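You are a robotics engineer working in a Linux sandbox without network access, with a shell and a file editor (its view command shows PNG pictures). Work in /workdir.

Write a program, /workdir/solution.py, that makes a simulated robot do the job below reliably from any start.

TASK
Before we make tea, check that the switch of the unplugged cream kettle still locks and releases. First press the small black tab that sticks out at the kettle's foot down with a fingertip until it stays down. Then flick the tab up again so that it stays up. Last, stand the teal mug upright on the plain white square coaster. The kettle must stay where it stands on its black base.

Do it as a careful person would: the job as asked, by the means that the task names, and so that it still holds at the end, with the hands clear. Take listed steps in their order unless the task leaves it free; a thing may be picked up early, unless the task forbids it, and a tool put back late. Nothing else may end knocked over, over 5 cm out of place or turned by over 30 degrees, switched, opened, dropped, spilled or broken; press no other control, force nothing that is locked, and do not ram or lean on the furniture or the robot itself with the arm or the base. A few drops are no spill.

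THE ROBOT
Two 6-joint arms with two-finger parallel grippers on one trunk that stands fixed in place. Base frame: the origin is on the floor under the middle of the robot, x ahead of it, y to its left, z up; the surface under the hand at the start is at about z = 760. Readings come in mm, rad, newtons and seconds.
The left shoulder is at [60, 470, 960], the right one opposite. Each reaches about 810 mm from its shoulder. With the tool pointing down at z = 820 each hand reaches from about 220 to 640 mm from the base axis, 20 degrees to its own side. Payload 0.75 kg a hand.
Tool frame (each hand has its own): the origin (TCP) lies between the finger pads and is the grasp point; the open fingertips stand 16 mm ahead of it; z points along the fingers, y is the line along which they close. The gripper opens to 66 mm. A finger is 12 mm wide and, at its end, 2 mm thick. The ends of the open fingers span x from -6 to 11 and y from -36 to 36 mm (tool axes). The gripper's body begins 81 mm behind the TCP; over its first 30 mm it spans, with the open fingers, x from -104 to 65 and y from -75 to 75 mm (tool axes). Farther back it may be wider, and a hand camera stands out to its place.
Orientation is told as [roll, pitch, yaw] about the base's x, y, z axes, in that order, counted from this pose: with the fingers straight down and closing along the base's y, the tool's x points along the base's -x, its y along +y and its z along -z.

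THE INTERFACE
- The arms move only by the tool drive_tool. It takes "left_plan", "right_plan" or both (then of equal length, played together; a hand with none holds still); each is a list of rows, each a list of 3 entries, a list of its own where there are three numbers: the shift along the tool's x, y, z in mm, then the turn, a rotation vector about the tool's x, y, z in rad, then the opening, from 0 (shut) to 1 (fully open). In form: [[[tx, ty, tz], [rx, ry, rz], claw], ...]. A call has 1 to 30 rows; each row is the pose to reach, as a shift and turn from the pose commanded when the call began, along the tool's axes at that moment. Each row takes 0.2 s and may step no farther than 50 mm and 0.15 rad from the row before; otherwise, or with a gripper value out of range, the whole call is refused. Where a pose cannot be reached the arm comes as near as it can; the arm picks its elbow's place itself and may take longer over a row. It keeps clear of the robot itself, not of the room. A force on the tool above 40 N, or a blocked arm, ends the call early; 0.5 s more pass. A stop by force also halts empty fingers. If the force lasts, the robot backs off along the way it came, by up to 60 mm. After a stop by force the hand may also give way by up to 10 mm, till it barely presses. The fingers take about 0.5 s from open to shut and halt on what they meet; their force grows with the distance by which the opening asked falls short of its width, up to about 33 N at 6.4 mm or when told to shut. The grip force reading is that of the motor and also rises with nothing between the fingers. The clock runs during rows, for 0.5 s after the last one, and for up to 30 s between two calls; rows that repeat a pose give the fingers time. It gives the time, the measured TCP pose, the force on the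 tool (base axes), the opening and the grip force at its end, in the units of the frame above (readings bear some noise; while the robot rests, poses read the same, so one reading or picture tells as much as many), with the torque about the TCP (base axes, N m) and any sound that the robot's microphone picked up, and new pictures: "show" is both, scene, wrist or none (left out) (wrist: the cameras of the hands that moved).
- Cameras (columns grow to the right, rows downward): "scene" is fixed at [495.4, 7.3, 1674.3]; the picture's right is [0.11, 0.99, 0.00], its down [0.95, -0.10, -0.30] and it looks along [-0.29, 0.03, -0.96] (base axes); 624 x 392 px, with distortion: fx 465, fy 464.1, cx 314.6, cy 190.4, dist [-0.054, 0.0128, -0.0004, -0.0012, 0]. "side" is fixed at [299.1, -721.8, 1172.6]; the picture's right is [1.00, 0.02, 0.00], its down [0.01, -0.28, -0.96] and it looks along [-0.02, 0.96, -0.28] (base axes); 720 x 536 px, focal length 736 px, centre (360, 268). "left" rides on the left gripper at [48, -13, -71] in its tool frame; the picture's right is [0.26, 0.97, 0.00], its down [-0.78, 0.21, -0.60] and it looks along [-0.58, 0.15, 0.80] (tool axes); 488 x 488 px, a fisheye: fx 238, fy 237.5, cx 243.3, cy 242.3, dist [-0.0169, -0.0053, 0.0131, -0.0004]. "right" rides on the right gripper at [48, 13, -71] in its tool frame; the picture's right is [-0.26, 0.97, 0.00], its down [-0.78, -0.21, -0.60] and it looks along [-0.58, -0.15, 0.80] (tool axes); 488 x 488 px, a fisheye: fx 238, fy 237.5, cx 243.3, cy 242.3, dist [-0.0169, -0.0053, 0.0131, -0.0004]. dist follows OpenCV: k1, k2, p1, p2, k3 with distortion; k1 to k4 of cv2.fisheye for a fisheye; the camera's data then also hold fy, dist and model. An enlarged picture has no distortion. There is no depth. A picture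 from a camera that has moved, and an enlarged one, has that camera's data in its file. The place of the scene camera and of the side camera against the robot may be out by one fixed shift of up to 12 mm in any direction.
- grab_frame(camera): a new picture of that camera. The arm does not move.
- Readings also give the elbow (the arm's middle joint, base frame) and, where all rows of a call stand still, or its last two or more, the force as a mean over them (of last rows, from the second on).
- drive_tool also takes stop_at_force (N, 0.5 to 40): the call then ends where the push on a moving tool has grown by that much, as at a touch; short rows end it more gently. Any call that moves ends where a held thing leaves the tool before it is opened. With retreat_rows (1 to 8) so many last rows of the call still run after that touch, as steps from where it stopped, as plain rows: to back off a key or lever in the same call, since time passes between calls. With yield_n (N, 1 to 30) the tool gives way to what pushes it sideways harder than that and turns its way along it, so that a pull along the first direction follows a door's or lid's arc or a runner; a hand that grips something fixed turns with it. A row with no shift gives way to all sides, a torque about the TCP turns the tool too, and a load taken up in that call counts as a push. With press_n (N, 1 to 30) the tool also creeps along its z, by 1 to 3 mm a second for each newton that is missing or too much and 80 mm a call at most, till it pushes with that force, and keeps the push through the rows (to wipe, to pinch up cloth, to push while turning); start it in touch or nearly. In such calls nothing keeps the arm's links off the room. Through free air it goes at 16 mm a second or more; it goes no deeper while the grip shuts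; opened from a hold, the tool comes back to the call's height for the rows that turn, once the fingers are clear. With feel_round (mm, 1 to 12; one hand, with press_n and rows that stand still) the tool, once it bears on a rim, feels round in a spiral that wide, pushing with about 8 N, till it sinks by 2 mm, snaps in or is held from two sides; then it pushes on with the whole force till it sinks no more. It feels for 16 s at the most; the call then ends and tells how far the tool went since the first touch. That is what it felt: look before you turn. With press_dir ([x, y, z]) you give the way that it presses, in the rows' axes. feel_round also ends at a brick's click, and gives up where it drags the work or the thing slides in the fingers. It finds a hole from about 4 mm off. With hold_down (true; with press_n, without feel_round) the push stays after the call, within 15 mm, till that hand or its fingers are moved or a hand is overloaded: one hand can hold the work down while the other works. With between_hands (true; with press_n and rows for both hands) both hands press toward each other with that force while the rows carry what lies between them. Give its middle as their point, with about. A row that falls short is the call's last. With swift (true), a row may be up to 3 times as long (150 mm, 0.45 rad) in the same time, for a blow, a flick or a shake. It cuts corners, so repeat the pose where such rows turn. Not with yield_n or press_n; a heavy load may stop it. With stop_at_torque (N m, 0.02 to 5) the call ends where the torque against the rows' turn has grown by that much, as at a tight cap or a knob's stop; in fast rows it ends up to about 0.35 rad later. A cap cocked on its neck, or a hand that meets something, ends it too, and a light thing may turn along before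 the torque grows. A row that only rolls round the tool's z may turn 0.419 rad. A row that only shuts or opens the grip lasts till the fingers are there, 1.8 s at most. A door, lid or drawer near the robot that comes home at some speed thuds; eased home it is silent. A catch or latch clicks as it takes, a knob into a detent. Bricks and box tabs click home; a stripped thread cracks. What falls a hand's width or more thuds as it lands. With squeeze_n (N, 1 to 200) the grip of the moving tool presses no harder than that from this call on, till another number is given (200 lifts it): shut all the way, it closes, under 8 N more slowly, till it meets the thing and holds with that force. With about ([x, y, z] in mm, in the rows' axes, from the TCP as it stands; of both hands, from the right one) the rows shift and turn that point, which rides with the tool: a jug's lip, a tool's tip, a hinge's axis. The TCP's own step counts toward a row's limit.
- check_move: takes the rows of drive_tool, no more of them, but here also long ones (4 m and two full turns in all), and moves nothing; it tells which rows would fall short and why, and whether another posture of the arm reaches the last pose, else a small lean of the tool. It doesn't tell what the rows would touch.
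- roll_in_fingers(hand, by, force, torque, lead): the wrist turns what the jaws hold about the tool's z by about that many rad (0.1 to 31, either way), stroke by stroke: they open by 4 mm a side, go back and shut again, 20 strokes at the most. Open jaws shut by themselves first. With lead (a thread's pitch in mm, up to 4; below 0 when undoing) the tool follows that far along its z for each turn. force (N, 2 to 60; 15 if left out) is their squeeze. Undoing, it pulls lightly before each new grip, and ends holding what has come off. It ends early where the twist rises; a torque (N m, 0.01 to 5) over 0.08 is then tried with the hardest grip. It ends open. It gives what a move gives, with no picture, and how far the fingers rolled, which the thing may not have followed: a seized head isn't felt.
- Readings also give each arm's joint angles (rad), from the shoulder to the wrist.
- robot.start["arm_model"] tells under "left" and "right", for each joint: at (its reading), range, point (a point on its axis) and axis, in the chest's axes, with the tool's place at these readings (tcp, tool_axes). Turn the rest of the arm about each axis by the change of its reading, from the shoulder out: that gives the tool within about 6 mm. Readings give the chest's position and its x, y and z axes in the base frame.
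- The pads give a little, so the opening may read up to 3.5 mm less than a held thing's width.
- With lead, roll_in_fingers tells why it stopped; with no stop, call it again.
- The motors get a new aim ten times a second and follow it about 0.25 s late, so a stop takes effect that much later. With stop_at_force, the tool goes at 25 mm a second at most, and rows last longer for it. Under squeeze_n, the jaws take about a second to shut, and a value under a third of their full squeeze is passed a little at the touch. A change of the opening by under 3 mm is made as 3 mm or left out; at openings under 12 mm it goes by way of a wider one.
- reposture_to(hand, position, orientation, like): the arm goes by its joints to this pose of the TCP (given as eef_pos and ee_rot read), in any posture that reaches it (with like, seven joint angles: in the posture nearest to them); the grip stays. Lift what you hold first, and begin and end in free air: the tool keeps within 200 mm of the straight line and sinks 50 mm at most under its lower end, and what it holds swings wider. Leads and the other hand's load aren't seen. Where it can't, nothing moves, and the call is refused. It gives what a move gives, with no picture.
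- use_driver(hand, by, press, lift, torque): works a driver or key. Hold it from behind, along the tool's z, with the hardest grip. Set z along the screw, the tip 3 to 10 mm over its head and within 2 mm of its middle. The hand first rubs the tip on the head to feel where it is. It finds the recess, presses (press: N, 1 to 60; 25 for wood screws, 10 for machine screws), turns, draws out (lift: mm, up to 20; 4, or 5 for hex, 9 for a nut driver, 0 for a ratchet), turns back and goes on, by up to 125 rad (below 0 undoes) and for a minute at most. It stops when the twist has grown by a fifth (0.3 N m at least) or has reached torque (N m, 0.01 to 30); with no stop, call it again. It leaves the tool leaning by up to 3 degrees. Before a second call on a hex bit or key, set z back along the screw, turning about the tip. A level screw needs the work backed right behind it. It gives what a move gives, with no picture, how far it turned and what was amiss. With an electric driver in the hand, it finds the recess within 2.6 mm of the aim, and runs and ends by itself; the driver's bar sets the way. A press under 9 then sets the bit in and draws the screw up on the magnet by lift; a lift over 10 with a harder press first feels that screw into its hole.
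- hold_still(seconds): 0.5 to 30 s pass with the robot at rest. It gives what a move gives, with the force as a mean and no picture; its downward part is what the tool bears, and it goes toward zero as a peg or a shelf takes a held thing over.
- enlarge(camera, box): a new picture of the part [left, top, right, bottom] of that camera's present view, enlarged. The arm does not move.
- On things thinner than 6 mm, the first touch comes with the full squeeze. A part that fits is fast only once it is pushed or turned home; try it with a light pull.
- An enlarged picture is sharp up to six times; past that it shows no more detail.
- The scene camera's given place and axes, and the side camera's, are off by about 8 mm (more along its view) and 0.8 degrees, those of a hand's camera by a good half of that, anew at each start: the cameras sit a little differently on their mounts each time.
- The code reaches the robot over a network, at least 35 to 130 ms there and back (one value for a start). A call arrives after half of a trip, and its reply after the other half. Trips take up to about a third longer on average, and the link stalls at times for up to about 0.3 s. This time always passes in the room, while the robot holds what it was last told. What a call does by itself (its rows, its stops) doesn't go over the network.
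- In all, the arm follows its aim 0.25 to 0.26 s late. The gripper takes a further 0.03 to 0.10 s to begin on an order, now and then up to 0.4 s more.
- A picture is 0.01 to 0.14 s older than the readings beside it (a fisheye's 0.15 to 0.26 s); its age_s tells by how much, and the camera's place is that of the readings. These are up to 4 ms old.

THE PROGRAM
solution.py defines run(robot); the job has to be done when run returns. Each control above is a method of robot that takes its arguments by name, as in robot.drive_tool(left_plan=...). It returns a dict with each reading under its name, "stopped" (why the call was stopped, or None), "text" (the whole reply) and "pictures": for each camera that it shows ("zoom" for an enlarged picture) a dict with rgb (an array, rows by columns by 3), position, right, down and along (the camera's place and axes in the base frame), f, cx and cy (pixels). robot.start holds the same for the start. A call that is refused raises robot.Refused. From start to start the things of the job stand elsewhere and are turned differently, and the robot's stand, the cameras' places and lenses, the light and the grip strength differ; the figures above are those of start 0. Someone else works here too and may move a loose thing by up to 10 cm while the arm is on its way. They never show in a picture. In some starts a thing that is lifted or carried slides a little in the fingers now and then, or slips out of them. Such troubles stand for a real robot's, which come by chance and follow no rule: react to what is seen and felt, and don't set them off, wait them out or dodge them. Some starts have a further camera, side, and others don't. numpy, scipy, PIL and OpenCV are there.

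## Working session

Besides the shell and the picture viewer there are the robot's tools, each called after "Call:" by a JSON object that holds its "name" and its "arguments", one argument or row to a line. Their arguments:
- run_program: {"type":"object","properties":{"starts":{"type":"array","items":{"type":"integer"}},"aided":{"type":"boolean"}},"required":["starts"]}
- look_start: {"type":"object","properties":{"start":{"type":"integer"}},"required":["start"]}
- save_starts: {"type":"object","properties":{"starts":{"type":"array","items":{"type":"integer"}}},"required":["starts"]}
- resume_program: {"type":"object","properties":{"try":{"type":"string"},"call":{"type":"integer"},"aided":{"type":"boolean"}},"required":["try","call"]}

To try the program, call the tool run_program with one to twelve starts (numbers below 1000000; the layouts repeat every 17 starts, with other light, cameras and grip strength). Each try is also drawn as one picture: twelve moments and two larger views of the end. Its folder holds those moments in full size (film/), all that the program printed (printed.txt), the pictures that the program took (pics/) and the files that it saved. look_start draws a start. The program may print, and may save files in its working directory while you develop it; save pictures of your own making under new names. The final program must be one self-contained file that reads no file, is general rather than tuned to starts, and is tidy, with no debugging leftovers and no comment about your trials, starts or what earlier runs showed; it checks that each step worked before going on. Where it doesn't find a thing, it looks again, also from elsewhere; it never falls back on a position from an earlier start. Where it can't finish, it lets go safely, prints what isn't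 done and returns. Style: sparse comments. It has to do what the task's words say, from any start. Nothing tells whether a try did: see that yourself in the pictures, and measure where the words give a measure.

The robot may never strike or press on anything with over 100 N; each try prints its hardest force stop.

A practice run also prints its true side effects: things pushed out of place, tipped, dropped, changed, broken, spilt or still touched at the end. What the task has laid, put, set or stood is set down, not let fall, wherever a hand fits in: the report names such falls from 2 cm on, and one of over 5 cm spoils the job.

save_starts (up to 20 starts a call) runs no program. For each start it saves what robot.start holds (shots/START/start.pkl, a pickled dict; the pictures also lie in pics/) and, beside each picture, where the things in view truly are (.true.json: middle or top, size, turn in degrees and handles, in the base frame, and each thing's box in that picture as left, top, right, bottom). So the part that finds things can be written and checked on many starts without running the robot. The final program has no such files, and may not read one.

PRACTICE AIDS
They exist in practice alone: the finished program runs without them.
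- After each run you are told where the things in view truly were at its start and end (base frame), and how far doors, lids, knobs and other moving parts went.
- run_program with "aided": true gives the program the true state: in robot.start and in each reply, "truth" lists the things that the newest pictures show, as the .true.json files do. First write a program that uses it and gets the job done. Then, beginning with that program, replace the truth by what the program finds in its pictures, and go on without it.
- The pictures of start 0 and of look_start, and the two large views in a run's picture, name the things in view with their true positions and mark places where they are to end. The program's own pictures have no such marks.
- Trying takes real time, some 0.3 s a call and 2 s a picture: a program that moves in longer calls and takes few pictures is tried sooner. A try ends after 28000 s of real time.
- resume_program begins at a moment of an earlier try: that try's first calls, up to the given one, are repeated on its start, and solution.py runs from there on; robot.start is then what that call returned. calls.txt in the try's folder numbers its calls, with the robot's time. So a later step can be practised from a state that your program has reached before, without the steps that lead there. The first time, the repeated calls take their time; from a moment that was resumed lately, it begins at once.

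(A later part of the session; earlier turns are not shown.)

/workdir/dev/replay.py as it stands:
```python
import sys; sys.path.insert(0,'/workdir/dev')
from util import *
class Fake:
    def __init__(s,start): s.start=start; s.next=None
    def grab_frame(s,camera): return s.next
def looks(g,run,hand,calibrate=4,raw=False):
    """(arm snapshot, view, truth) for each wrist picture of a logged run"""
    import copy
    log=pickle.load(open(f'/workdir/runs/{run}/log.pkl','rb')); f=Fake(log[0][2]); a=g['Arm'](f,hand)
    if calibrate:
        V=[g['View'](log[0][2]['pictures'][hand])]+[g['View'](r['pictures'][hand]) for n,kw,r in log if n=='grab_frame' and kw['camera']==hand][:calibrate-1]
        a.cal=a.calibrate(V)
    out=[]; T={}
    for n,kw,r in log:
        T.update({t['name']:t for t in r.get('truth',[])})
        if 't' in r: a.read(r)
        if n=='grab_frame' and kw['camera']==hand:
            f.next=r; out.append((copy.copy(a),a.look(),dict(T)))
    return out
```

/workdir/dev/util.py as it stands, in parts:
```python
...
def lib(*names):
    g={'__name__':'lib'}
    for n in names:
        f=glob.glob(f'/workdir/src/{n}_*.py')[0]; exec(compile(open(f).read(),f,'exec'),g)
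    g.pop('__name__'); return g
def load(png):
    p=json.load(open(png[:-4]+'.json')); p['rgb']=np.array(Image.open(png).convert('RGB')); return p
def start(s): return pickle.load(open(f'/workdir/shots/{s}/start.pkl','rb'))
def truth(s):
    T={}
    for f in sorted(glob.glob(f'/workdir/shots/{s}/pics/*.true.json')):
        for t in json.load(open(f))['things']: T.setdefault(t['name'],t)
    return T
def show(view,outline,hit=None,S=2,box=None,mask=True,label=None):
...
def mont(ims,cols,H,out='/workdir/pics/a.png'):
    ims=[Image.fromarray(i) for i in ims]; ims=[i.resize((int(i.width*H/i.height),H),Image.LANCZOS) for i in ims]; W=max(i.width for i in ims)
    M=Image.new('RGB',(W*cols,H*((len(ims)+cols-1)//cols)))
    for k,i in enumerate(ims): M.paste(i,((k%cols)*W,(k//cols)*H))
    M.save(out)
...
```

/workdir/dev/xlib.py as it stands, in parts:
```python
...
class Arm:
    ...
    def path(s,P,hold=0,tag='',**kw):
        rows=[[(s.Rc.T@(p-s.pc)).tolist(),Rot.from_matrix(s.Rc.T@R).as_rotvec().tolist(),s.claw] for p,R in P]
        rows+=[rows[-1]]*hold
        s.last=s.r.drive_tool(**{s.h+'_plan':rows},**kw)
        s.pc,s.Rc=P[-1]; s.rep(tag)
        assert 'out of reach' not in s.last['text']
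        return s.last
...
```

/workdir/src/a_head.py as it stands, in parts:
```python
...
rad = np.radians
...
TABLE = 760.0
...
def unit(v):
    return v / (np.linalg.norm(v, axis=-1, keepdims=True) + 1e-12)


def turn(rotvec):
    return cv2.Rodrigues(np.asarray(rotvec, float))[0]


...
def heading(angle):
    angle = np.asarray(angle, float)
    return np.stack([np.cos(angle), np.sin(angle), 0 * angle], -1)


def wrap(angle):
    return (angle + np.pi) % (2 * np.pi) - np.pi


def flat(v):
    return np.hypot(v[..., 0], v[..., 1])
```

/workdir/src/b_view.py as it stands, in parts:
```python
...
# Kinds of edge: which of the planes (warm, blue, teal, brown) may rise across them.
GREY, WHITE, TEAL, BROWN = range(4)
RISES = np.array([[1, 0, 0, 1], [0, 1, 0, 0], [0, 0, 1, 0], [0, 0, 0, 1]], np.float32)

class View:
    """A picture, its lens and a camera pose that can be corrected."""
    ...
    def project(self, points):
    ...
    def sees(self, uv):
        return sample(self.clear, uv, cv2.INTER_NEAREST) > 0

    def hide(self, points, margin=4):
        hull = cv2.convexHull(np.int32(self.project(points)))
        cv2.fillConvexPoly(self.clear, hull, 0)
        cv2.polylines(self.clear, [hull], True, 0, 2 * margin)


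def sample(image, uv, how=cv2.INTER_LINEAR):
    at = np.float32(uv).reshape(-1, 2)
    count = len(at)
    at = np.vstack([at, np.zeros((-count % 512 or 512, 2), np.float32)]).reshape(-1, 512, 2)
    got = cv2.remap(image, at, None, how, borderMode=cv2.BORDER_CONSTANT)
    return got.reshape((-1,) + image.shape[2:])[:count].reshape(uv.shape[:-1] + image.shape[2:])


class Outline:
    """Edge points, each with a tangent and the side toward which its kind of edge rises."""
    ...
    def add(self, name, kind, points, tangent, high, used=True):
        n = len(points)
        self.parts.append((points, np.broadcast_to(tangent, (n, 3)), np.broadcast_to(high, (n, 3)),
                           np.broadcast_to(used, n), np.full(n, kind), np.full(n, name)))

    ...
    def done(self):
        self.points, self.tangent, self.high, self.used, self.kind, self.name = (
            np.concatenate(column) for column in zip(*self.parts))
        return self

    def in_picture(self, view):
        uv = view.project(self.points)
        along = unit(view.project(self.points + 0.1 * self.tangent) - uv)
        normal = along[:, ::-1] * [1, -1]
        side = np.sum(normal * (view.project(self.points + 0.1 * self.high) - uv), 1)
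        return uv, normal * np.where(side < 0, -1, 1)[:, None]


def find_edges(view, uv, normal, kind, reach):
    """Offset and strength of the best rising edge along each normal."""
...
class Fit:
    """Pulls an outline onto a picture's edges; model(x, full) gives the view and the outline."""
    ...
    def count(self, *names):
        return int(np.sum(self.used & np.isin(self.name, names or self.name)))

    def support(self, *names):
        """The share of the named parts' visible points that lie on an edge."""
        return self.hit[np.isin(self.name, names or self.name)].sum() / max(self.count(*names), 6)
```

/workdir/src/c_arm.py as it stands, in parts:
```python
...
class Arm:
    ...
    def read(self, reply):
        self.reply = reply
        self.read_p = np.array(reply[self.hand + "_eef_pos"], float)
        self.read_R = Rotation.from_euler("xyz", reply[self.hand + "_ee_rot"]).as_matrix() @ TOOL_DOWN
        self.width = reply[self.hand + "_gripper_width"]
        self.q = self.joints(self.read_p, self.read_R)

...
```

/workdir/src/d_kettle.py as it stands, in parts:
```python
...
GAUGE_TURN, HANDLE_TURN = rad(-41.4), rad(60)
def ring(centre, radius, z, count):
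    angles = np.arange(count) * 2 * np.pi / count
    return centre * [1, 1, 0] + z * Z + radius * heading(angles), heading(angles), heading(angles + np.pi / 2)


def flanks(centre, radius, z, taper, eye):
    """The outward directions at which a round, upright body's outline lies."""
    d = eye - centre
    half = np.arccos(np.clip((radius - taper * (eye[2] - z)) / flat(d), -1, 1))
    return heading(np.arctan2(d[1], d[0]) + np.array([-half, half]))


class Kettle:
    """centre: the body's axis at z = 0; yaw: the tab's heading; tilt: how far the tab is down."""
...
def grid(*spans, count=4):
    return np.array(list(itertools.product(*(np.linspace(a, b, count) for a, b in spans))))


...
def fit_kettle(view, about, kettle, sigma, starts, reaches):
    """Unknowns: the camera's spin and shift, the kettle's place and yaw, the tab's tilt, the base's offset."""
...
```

View /workdir/pics/a.png

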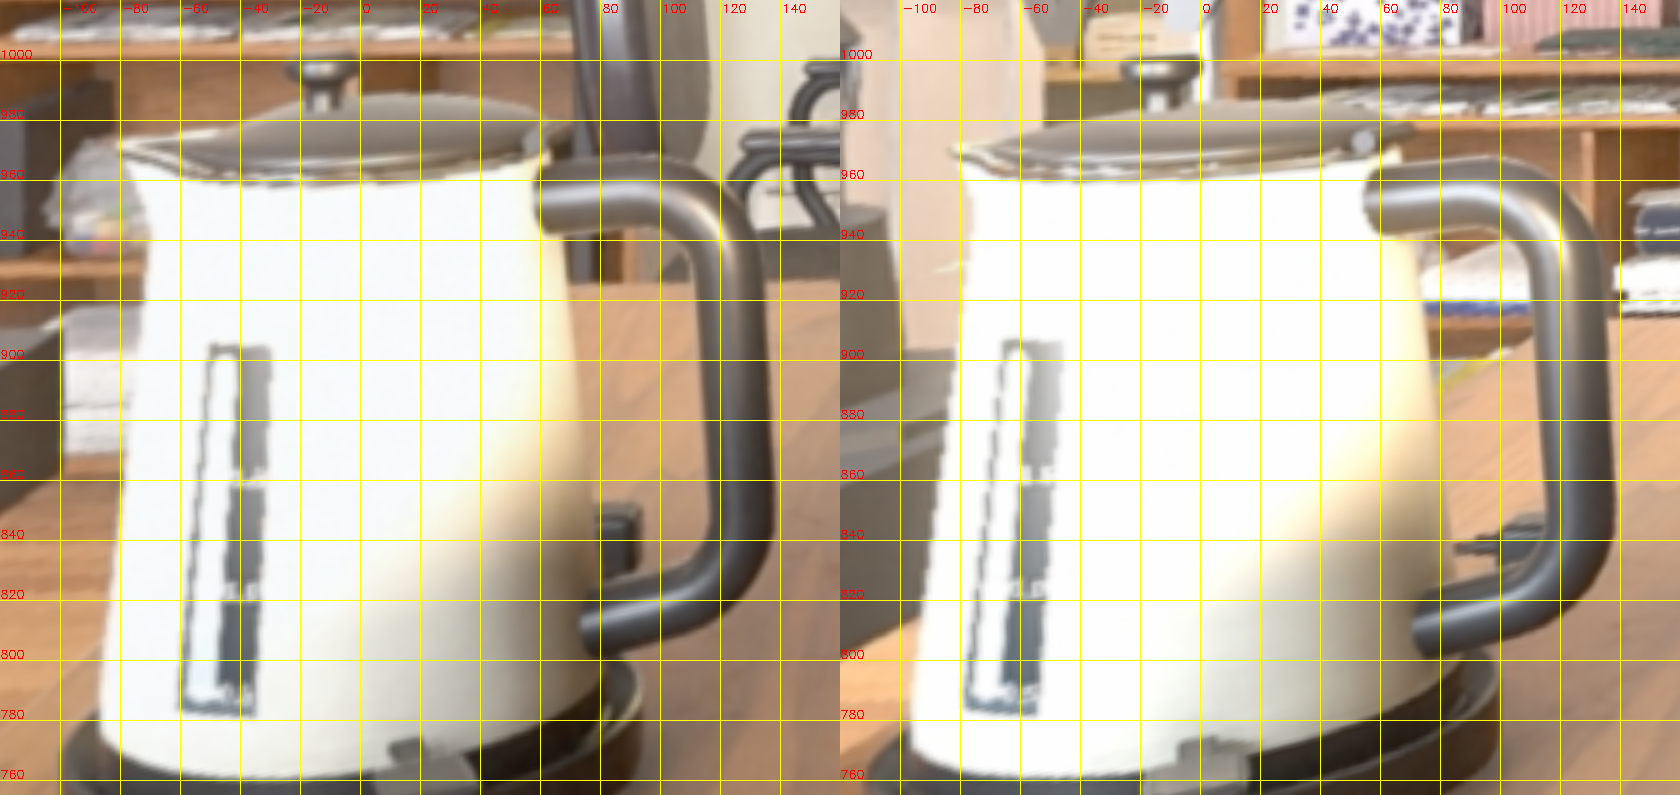

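```bash
cd /workdir; cat > src/e_find.py <<'E'
# ---------------------------------------------------------------- mug, coaster and the search for things

MUG_RADIUS, MUG_HEIGHT, COASTER_HALF, COASTER_TOP = 39.0, 95.0, 47.5, TABLE + 4
MUG_HANDLE = np.array([(47, 76), (56, 73), (64, 67), (69, 58), (71, 48), (69, 38), (65, 29), (58, 21), (49, 15)], float)
KETTLE_HANDLE = np.array([(72, 195), (98, 195), (114, 187), (122, 170), (125, 130), (127, 85), (121, 66), (105, 57)], float)
CELL = 3.0
PLAN = np.stack(np.meshgrid(np.arange(90, 760, CELL), np.arange(-480, 560, CELL), 0.0, indexing="ij"), -1)[:, :, 0]


class Mug:
    """foot: the middle of its underside; yaw: the handle's heading."""

    def __init__(self, foot, yaw=0.0):
        self.foot, self.yaw = foot, yaw

    def handle(self, yaw):
        return self.foot + MUG_HANDLE[:, :1] * heading(yaw) + MUG_HANDLE[:, 1:] * Z

    def hull(self):
        return np.vstack([ring(self.foot, MUG_RADIUS, self.foot[2] + z, 16)[0] for z in (0, 30, MUG_HEIGHT)])

    def clearance(self, points):
        local = (points - self.foot) @ turn(self.yaw * Z)
        handle = np.hypot(np.maximum(np.abs(local[:, 0] - 35) - 35, 0), local[:, 1]) - 8
        return np.maximum(np.minimum(flat(local) - MUG_RADIUS, handle), local[:, 2] - MUG_HEIGHT).min()

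    def outline(self, eye):
        outline, z = Outline(), self.foot[2]
        points, out, along = ring(self.foot, 37.7, z + 93.1, 72)
        facing = np.sum(unit((eye - points) * [1, 1, 0]) * out, 1)
        outline.add("lip", TEAL, points, along, out - Z, facing > 0.15)
        outline.add("rim", WHITE, ring(self.foot, 38.4, z + 94.6, 72)[0], along, -out, facing < -0.1)
        outline.add("foot", TEAL, ring(self.foot, 36.3, z + 1.4, 72)[0], along, Z - out, facing > 0.15)
        for out in flanks(self.foot, MUG_RADIUS, z, 0, eye):
            outline.line("wall", TEAL, self.foot + 37.3 * out + 12 * Z, self.foot + 39.3 * out + 88 * Z, -out, 16)
        return outline.done()

    def find_handle(self, view):
        body = copy.copy(view)
        body.clear = view.clear.copy()
        body.hide(self.hull(), 1)
        yaws = rad(np.arange(0, 360, 4))
        uv = view.project(np.array([self.handle(yaw) for yaw in yaws]))
        votes = np.sum(body.sees(uv) * np.clip(sample(view.planes, uv)[..., 2] / 0.15, -1, 1), 1)
        votes = sum(np.roll(votes, i) * (4 - abs(i)) for i in range(-3, 4)) / 16
        self.yaw = yaws[np.argmax(votes)]
        return votes.max()


class Coaster:
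    def __init__(self, middle, yaw):
        self.middle, self.yaw = middle * [1, 1, 0] + COASTER_TOP * Z, yaw

    def outline(self):
        outline = Outline()
        for quarter in range(4):
            out, along = heading(self.yaw + np.array([quarter, quarter + 1]) * np.pi / 2)
            middle = self.middle + COASTER_HALF * out - Z
            outline.line(f"side{quarter}", WHITE, middle - 44 * along, middle + 44 * along, -out, 20)
        return outline.done()


def colour_maps(view, z):
    """How colourless, white and teal the picture is at each cell of the level z."""
    uv = view.project(PLAN + z * Z)
    seen, rgb, teal = view.sees(uv), sample(view.rgb, uv), sample(view.planes, uv)[..., 2]
    plain = seen * np.clip(1.6 - np.abs(teal + 0.03) / 0.15, 0, 1)
    bright = np.clip(rgb.min(-1) / (np.median(view.rgb[..., 0][view.clear > 0]) + 20) * 2.5 - 1.2, 0, 1)
    return plain, plain * bright, seen * np.clip(teal / 0.1 - 1, 0, 1)


def around(cells, inner, outer):
    """The mean of the cells that lie between two distances from each cell."""
    steps = np.arange(-int(outer / CELL), int(outer / CELL) + 1) * CELL
    distance = np.hypot(steps[:, None], steps)
    kernel = np.float32((distance >= inner) & (distance <= outer))
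    return cv2.filter2D(np.float32(cells), -1, kernel / kernel.sum(), borderType=cv2.BORDER_CONSTANT)


def peaks(score, near, count=5):
    score = score * (flat(PLAN - near[0]) < near[1])
    for _ in range(count):
        if score.max() <= 0.02:
            return
        place = PLAN.reshape(-1, 3)[np.argmax(score)]
        score = score * (flat(PLAN - place) > 20)
        yield place


ANYWHERE = np.array([380.0, 0, 0]), 450


def wide_reaches(view, place):
    pixel = np.linalg.norm(view.p - place - TABLE * Z) / view.f[0]
    return [int(np.clip(mm / pixel, 2, 16)) for mm in (14, 10, 7, 5, 3, 2)]


def lean_sigma(view):
    """How far (rad, then mm in height) a camera's given pose may be off."""
    return [0.04, 0.04, 0, 0, 0, 6] if view.model == "fisheye" else [0.008, 0.008, 0, 0, 0, 6]


def find_mug(view, near=ANYWHERE):
    plain, _, teal = colour_maps(view, TABLE + MUG_HEIGHT)
    score = (around(plain, 0, 35) - 0.7 * around(plain, 42, 50)) * np.clip(around(teal, 36, 85) * 25, 0, 1)
    found = []
    for place in peaks(score, near):
        foot = place + TABLE * Z

        def model(x, full):
            moved = view.moved(x[:3], x[3:6], foot + MUG_HEIGHT * Z)
            return moved, Mug(foot + [x[6], x[7], 0]).outline(moved.p)

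        fit = Fit(model, np.zeros(8), lean_sigma(view) + [15, 15], wide_reaches(view, place))
        mug = Mug(foot + [fit.x[6], fit.x[7], 0])
        mug.find_handle(fit.view)
        found.append((fit.support() * min(fit.count("lip", "rim") / 45, 1), mug, fit))
    return max(found, key=lambda each: each[0], default=(0, None, None))


def find_coaster(view, near=ANYWHERE):
    white = colour_maps(view, COASTER_TOP)[1]
    found = []
    for place in peaks(around(white, 0, 48) - 0.7 * around(white, 68, 80), near, 4):
        def model(x, full):
            return view.moved(x[:3], x[3:6], place + TABLE * Z), Coaster(place + [x[6], x[7], 0], x[8]).outline()

        fit = max((Fit(model, [0] * 8 + [yaw], lean_sigma(view) + [15, 15, 0.3], wide_reaches(view, place))
                   for yaw in rad([0, 22, 45, 67])), key=lambda fit: fit.hit.sum())
        coaster = Coaster(place + [fit.x[6], fit.x[7], 0], fit.x[8])
        sides = sorted(fit.support(f"side{quarter}") for quarter in range(4))
        face = fit.view.project(coaster.middle + grid((-38, 38), (-38, 38), (0, 0), count=6) @ turn(coaster.yaw * Z).T)
        shades = sample(view.rgb, face[view.sees(face)]).min(-1) if view.sees(face).any() else np.zeros(1)
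        even = np.mean(np.abs(shades - np.median(shades)) < 0.3 * np.median(shades))
        found.append((np.mean(sides[1:]) * (0.8 + 0.2 * sides[0]) * even, coaster, fit))
    return max(found, key=lambda each: each[0], default=(0, None, None))


def kettle_yaw(view, centre):
    """The heading at which the tab, the gauge and the handle lie best on edges."""
    votes, yaws = [], rad(np.arange(0, 360, 3))
    for yaw in yaws:
        outline = Kettle(centre, yaw).outline(view.p, True)
        used = outline.used & np.isin(outline.name, ("tab", "gauge"))
        line = centre + KETTLE_HANDLE[:, :1] * heading(yaw + HANDLE_TURN) + (TABLE + KETTLE_HANDLE[:, 1:]) * Z
        for (a, b), side in itertools.product(zip(line, line[1:]), (-1, 1)):
            out = side * unit(np.cross(b - a, a - view.p))
            outline.line("handle", GREY, a + 11 * out, b + 11 * out, out, 3)
        used = np.r_[used, outline.done().used[len(used):]]
        uv, normal = outline.in_picture(view)
        rise = find_edges(view, uv, normal, outline.kind, 2)[1]
        votes.append(np.sum((used & view.sees(uv)) * (np.clip(rise / 0.12, 0, 1) - 0.3)))
    return yaws[np.argmax(np.array(votes) + 0.5 * (np.roll(votes, 1) + np.roll(votes, -1)))]


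def find_kettle(view, near=ANYWHERE):
    plain, white, _ = colour_maps(view, TABLE + 12)
    score = (around(plain, 0, 86) - 0.8 * around(plain, 93, 104)) * around(colour_maps(view, TABLE + 212)[0], 0, 58)
    found = []
    for place in peaks(score * np.clip(around(white, 0, 110) * 20, 0, 1), near, 4):
        def model(x, full):
            moved = view.moved(x[:3], x[3:6], place + TABLE * Z)
            outline = Kettle(place + [x[6], x[7], 0], 0).outline(moved.p, full)
            outline.used &= np.isin(outline.name, ("base", "foot", "body"))
            return moved, outline

        fit = Fit(model, np.zeros(8), lean_sigma(view) + [15, 15], wide_reaches(view, place))
        found.append((fit.support() * min(fit.count() / 50, 1), place + [fit.x[6], fit.x[7], 0], fit))
    quality, centre, fit = max(found, key=lambda each: each[0], default=(0, None, None))
    if quality < 0.4:
        return 0, None, None
    kettle = Kettle(centre, kettle_yaw(fit.view, centre))
    fit, kettle = fit_kettle(fit.view, centre + TABLE * Z, kettle, [0.005, 0.005, 0, 0, 0, 3, 5, 5, 0.05, 0, 0, 0], [0], (3, 2, 2))
    return fit.support() * min(fit.count() / 50, 1), kettle, fit


E
cat > dev/tfind.py <<'E'
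import sys,time; sys.path.insert(0,'dev')
from replay import *
g=lib('a','b','c','d','e'); globals().update(g)
def test(tag,v,T,ims=None):
    t=time.time(); out=tag
    q,k,f=find_kettle(v); K=np.array(T['kettle base']['centre'])
    out+=' K %.2f %s'%(q,k and '%s %4.0f'%(np.round((k.centre-K)[:2]),np.degrees(wrap(k.yaw-rad(-65)))))
    if ims is not None: ims.append(show(f.view,f.outline,f.hit,3,'auto',label=tag) if f else np.uint8(v.rgb))
    q,k,f=find_mug(v); m=T['mug']; M=np.array(m['centre'])-19*heading(rad(m['yaw']))
    out+=' | M %.2f %s'%(q,k and '%s %4.0f'%(np.round((k.foot-M)[:2]),np.degrees(wrap(k.yaw-rad(m['yaw'])))))
    q,k,f=find_coaster(v); m=T['blank coaster']
    out+=' | C %.2f %s'%(q,k and '%s %4.0f'%(np.round((k.middle-m['centre'])[:2]),np.degrees(wrap(4*(k.yaw-rad(m['yaw']))))/4))
    print(out,'%.1fs'%(time.time()-t))
if __name__=='__main__':
  for s in range(17): test(str(s),View(start(s)['pictures'][sys.argv[1]]),truth(s))
  if sys.argv[1]=='scene':
   for run in sorted(glob.glob('runs/00[78]*')):
    log=pickle.load(open(run+'/log.pkl','rb')); r=[r for n,kw,r in log if kw.get('camera')=='scene'][0]; test(run[5:],View(r['pictures']['scene']),truth(int(run.split('start')[1])%17))
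E
python dev/tfind.py scene
```

```text
0 K 0.00 None | M 0.75 [16. -1.]   -3 | C 1.00 [16. -6.]    0 1.2s
1 K 0.00 None | M 0.15 [256.  83.] -167 | C 1.00 [-13.   5.]    0 1.2s
2 K 0.00 None | M 0.68 [ 5. -7.]   -3 | C 0.93 [ 4. -9.]   -0 1.2s
3 K 0.84 [-13.  18.]    1 | M 0.69 [-14.  23.]    3 | C 1.00 [-12.  20.]    1 2.3s
4 K 0.84 [  9. -23.]   -0 | M 0.55 [  7. -26.]   -9 | C 1.00 [  3. -21.]   -1 1.9s
5 K 0.00 None | M 0.25 [152. 105.] -118 | C 1.00 [  4. -17.]    0 0.8s
6 K 0.83 [  1. -26.]   -0 | M 0.94 [ -0. -23.]   -3 | C 1.00 [  1. -25.]    0 1.8s
7 K 0.87 [4. 6.]    1 | M 0.16 [340. 131.]  105 | C 1.00 [6. 7.]    0 2.3s
8 K 0.93 [-10.  -1.]   -0 | M 0.90 [-12.  -3.]    4 | C 1.00 [-10.  -2.]   -0 2.2s
9 K 0.79 [ 9. -3.]   -1 | M 0.33 [200. 143.] -133 | C 1.00 [ 8. -4.]   -1 1.8s
10 K 0.80 [-19.  -3.]   -0 | M 0.33 [258. 100.]  -98 | C 1.00 [-21.  -3.]   -1 1.9s
11 K 0.58 [15.  3.]   -0 | M 0.78 [12.  4.]   -1 | C 1.00 [13.  4.]   -0 2.0s
12 K 0.81 [17.  3.]   -1 | M 0.33 [350. 124.] -155 | C 0.86 [15.  3.]   -0 1.7s
13 K 0.58 [10.  7.]    0 | M 0.68 [10.  7.]  -36 | C 0.91 [11.  8.]    0 2.0s
14 K 0.66 [-8. 10.]   -0 | M 0.77 [-10.  13.]   -2 | C 1.00 [-9. 11.]   -1 1.9s
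15 K 0.00 None | M 0.74 [-3. 11.]    2 | C 0.84 [-1.  7.]   -0 0.8s
16 K 0.78 [-4.  5.]   -1 | M 0.20 [372.  -1.]   17 | C 1.00 [-5.  5.]   -0 1.7s
007_start0 K 0.75 [11. -7.]    1 | M 0.74 [16. -1.]   -3 | C 1.00 [16. -6.]    0 2.0s
007_start2 K 0.81 [  3. -10.]    0 | M 0.70 [ 5. -7.]   -3 | C 1.00 [ 4. -9.]   -0 1.7s
007_start5 K 0.68 [  5. -21.]   -1 | M 0.25 [152. 105.] -118 | C 1.00 [  4. -17.]    0 2.0s
008_start0 K 0.75 [11. -7.]    1 | M 0.74 [16. -1.]   -3 | C 1.00 [16. -6.]    0 2.0s
008_start13 K 0.94 [11.  7.]    1 | M 0.82 [8. 6.]    4 | C 1.00 [11.  8.]    0 1.9s
```

```bash
cd /workdir; python - <<'E'
import sys; sys.path.insert(0,'dev')
from replay import *
g=lib('a','b','c','d','e'); globals().update(g); A=[];B=[]
for s in(1,5,7,9,10,12,16,4,0):
    v=View(start(s)['pictures']['scene']); m=truth(s)['mug']; c=v.project(np.array(m['centre'])); b=[int(c[0]-45),int(c[1]-45),int(c[0]+45),int(c[1]+45)]
    A.append(np.array(Image.fromarray(np.uint8(v.rgb)).crop(b)))
    t=v.planes[...,2]; B.append(np.array(Image.fromarray(np.uint8(np.clip(np.dstack([-t*400,t*800,(abs(t+.03)<.12)*120]),0,255))).crop(b)))
    print(s,np.percentile(t[b[1]:b[3],b[0]:b[2]],[10,50,90,97,99.5]))
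mont(A+B,9,210)
E
```

```text
1 [-0.45 -0.41 -0.06  0.08  0.21]
5 [-0.4  -0.36 -0.07 -0.04  0.13]
7 [-0.36 -0.29 -0.04  0.    0.18]
9 [-0.4  -0.36 -0.11 -0.05  0.12]
10 [-0.42 -0.27 -0.03  0.    0.09]
12 [-0.35 -0.29 -0.03  0.01  0.18]
16 [-0.36 -0.06  0.02  0.08  0.27]
4 [-0.45 -0.37  0.15  0.36  0.39]
0 [-0.4  -0.34 -0.05  0.06  0.26]
```

View /workdir/pics/a.png

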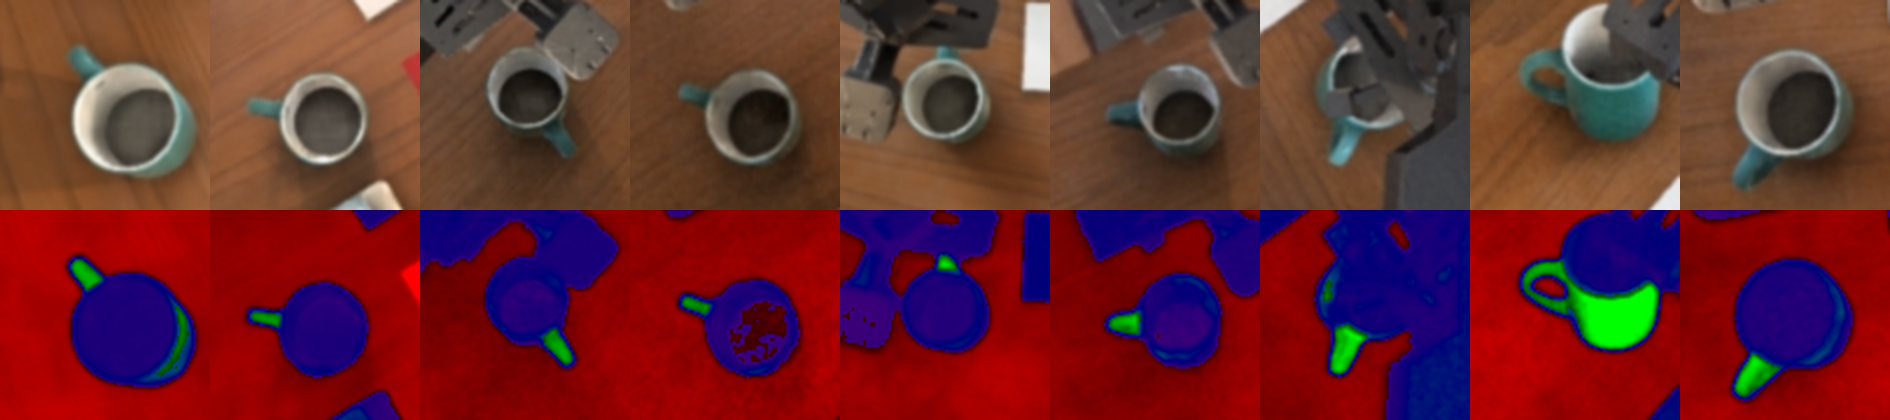

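```bash
cd /workdir; python - <<'E'
s=open('/workdir/src/b_view.py').read()
s=s.replace("GREY, WHITE, TEAL, BROWN = range(4)","GREY, WHITE, TEAL, BROWN, PALE = range(5)").replace("[0, 0, 0, 1]], np.float32","[0, 0, 0, 1], [0, 1, 0, 1]], np.float32")
open('/workdir/src/b_view.py','w').write(s)
s=open('/workdir/src/e_find.py').read()
s=s.replace('outline.add("lip", TEAL, points, along, out - Z, facing > 0.15)','outline.add("lip", PALE, points, along, Z - out, facing > 0.1)')
s=s.replace("seen * np.clip(teal / 0.1 - 1, 0, 1)","seen * np.clip(teal / 0.05 - 0.8, 0, 1)").replace("around(teal, 36, 85) * 25","around(teal, 36, 85) * 120")
s=s.replace("for place in peaks(score, near):","for place in peaks(score, near, 6):").replace("def peaks(score, near, count=5)","def peaks(score, near, count)")
s=s.replace("np.clip(sample(view.planes, uv)[..., 2] / 0.15, -1, 1)","np.clip(sample(view.planes, uv)[..., 2] / 0.1, -1, 1)")
open('/workdir/src/e_find.py','w').write(s)
E
python dev/tfind.py scene | cut -d'|' -f1,2; python dev/tfind.py side;  python dev/tfind.py right | cut -d'|' -f2,3; python dev/tfind.py left | cut -d'|' -f1
```

```text
0 K 0.00 None | M 0.97 [16. -1.]   -3 
1 K 0.00 None | M 0.64 [-11.   6.]    1 
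2 K 0.00 None | M 0.77 [ 5. -7.]   -3 
3 K 0.84 [-13.  18.]    1 | M 0.73 [-14.  23.]    3 
4 K 0.84 [  9. -23.]   -0 | M 0.55 [  7. -26.]   -9 
5 K 0.00 None | M 0.94 [  2. -12.]    2 
6 K 0.83 [  1. -26.]   -0 | M 0.82 [  0. -23.]   -3 
7 K 0.87 [4. 6.]    1 | M 0.82 [13.  4.]    1 
8 K 0.93 [-10.  -1.]   -0 | M 0.93 [-13.  -2.]    4 
9 K 0.79 [ 9. -3.]   -1 | M 0.85 [ 6. -1.]   -1 
10 K 0.80 [-19.  -3.]   -0 | M 0.64 [-23.  -1.]    6 
11 K 0.58 [15.  3.]   -0 | M 0.83 [12.  4.]   39 
12 K 0.81 [17.  3.]   -1 | M 0.69 [15.  0.]   -7 
13 K 0.58 [10.  7.]    0 | M 0.70 [9. 7.]  -36 
14 K 0.66 [-8. 10.]   -0 | M 0.98 [-10.  14.]   -2 
15 K 0.00 None | M 0.82 [-3. 12.]    6 
16 K 0.78 [-4.  5.]   -1 | M 0.63 [-11.   6.]    1 
007_start0 K 0.75 [11. -7.]    1 | M 0.96 [16. -1.]   -3 
007_start2 K 0.81 [  3. -10.]    0 | M 0.86 [ 5. -6.]   -3 
007_start5 K 0.68 [  5. -21.]   -1 | M 0.93 [  2. -12.]    2 
008_start0 K 0.75 [11. -7.]    1 | M 0.96 [16. -1.]   -3 
008_start13 K 0.94 [11.  7.]    1 | M 0.84 [8. 6.]    4 
0 K 0.93 [ 4. -6.]   -0 | M 0.95 [ 4. -4.]    9 | C 1.00 [ 4. -5.]   -0 2.4s
1 K 0.00 None | M 0.78 [-3.  5.]   -3 | C 1.00 [-3.  7.]   -0 1.3s
2 K 0.92 [-11. -10.]    1 | M 0.96 [-6. -8.]    5 | C 1.00 [ -3. -18.]    0 2.4s
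3 K 0.00 None | M 0.84 [-2. -6.]    3 | C 1.00 [ 1. -4.]    1 1.3s
4 K 0.93 [-1. -1.]    0 | M 0.94 [-0.  0.]    7 | C 0.38 [  6. -10.]   -0 2.5s
5 K 0.86 [ 1. -9.]   -0 | M 0.78 [ 0. -7.]   -6 | C 0.86 [  2. -11.]   -0 2.4s
6 K 0.00 None | M 0.86 [4. 3.]   97 | C 0.99 [1. 7.]   -0 1.3s
7 K 0.00 None | M 0.73 [-6.  8.]   -7 | C 1.00 [-8.  5.]   -0 1.0s
8 K 0.98 [  1. -14.]   -0 | M 0.96 [ -4. -19.]    8 | C 0.60 [ -3. -20.]   -0 2.0s
9 K 0.00 None | M 0.76 [-10.   4.]   -5 | C 0.57 [-9.  1.]    0 1.0s
10 K 0.00 None | M 0.66 [5. 5.]  158 | C 0.31 [ -5. -79.]   33 0.9s
11 K 0.84 [5. 4.]   -0 | M 0.83 [6. 1.]   -1 | C 0.80 [6. 2.]   -0 2.0s
12 K 0.00 None | M 0.25 [115. 252.]  145 | C 1.00 [8. 5.]    0 1.0s
13 K 0.86 [ 2. -9.]   -0 | M 0.93 [  4. -15.]    4 | C 1.00 [  5. -12.]    0 1.8s
14 K 0.00 None | M 0.76 [4. 5.]   -6 | C 1.00 [4. 3.]   -0 1.0s
15 K 0.86 [-1. -9.]   -0 | M 0.96 [-0. -7.]  -54 | C 0.93 [  2. -10.]   -0 1.8s
16 K 0.97 [-1.  8.]    0 | M 0.96 [0. 9.]   13 | C 1.00 [-9. 13.]    1 1.7s
 M 0.94 [-3. -7.]   -3 | C 1.00 [13. -1.]   -5 0.9s
 M 0.85 [ -9. -19.]    1 | C 1.00 [ -6. -11.]   -3 1.0s
 M 0.97 [10.  0.]   17 | C 1.00 [15. -9.]    2 1.0s
 M 0.90 [-6.  3.]    3 | C 0.65 [-3. -1.]    2 1.0s
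 M 0.89 [-18.   5.]   -5 | C 1.00 [-13.   9.]   -2 1.0s
 M 0.80 [ 1. -3.]   10 | C 0.48 [ 296. -282.]   -5 1.0s
 M 0.93 [ 3. -2.]    1 | C 1.00 [5. 5.]   -1 1.0s
 M 0.92 [  9. -13.]   -3 | C 0.56 [ 243. -227.]    9 1.0s
 M 0.90 [ 7. -2.]    4 | C 1.00 [11. -4.]   -0 0.9s
 M 0.88 [-19.  -1.]    3 | C 0.69 [-14.   3.]   -1 1.0s
 M 0.88 [-4. 10.]    2 | C 1.00 [1. 9.]    2 1.0s
 M 0.82 [-30.  11.]    7 | C 1.00 [-42.  16.]    4 1.0s
 M 0.89 [-10.  -4.]   -3 | C 1.00 [ 8. -7.]   -7 1.0s
 M 0.55 [13.  8.]    8 | C 1.00 [20.  4.]    3 1.0s
 M 0.96 [-5. -1.]   10 | C 1.00 [-13. -17.]    5 1.0s
 M 0.94 [-13.  14.]  158 | C 1.00 [-5. 27.]   -2 1.1s
 M 0.91 [ 4. -8.]   -3 | C 1.00 [ 16. -11.]   -3 1.0s
0 K 0.91 [0. 7.]   -5 
1 K 0.83 [-2.  5.]   -4 
2 K 0.91 [26.  6.]   -3 
3 K 0.71 [12. 13.]   -0 
4 K 0.92 [9. 6.]    1 
5 K 0.76 [3. 4.]   -2 
6 K 0.85 [-2. 29.]   -1 
7 K 0.86 [-18. -27.]   -1 
8 K 0.00 None 
9 K 0.88 [-9. -9.]    4 
10 K 0.87 [10. 13.]    0 
11 K 0.87 [-16. -18.]    2 
12 K 0.92 [-5.  2.]    2 
13 K 0.90 [ -4. -11.]    5 
14 K 0.87 [-2.  3.]    0 
15 K 0.91 [ -3. -18.]   -4 
16 K 0.47 [ 3. -5.]    8 
```

```bash
cd /workdir; python - <<'E'
import sys; sys.path.insert(0,'dev')
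from replay import *
g=lib('a','b','c'); globals().update(g); ims=[]
for run in('008_start13','008_start0'):
    L=looks(g,run,'left',3); c=L[0][0].cal; print(c.x*[57,57,57,1,1,1],c.support())
    ims+=[np.uint8(v.rgb)[100:400,50:450] for a,v,T in L[:2]]
    c.view.rgb=np.dstack([c.view.planes[...,3]*500]*3); ims.append(show(c.view,c.outline,c.hit,3,[50,100,450,400]))
mont(ims,3,430)
E
```

```text
[ 0.33  0.01 -0.73 -6.16  3.27  7.83] 0.6293099
[ 0.08  0.01  0.05  0.09 -2.21  3.89] 0.9345323
```

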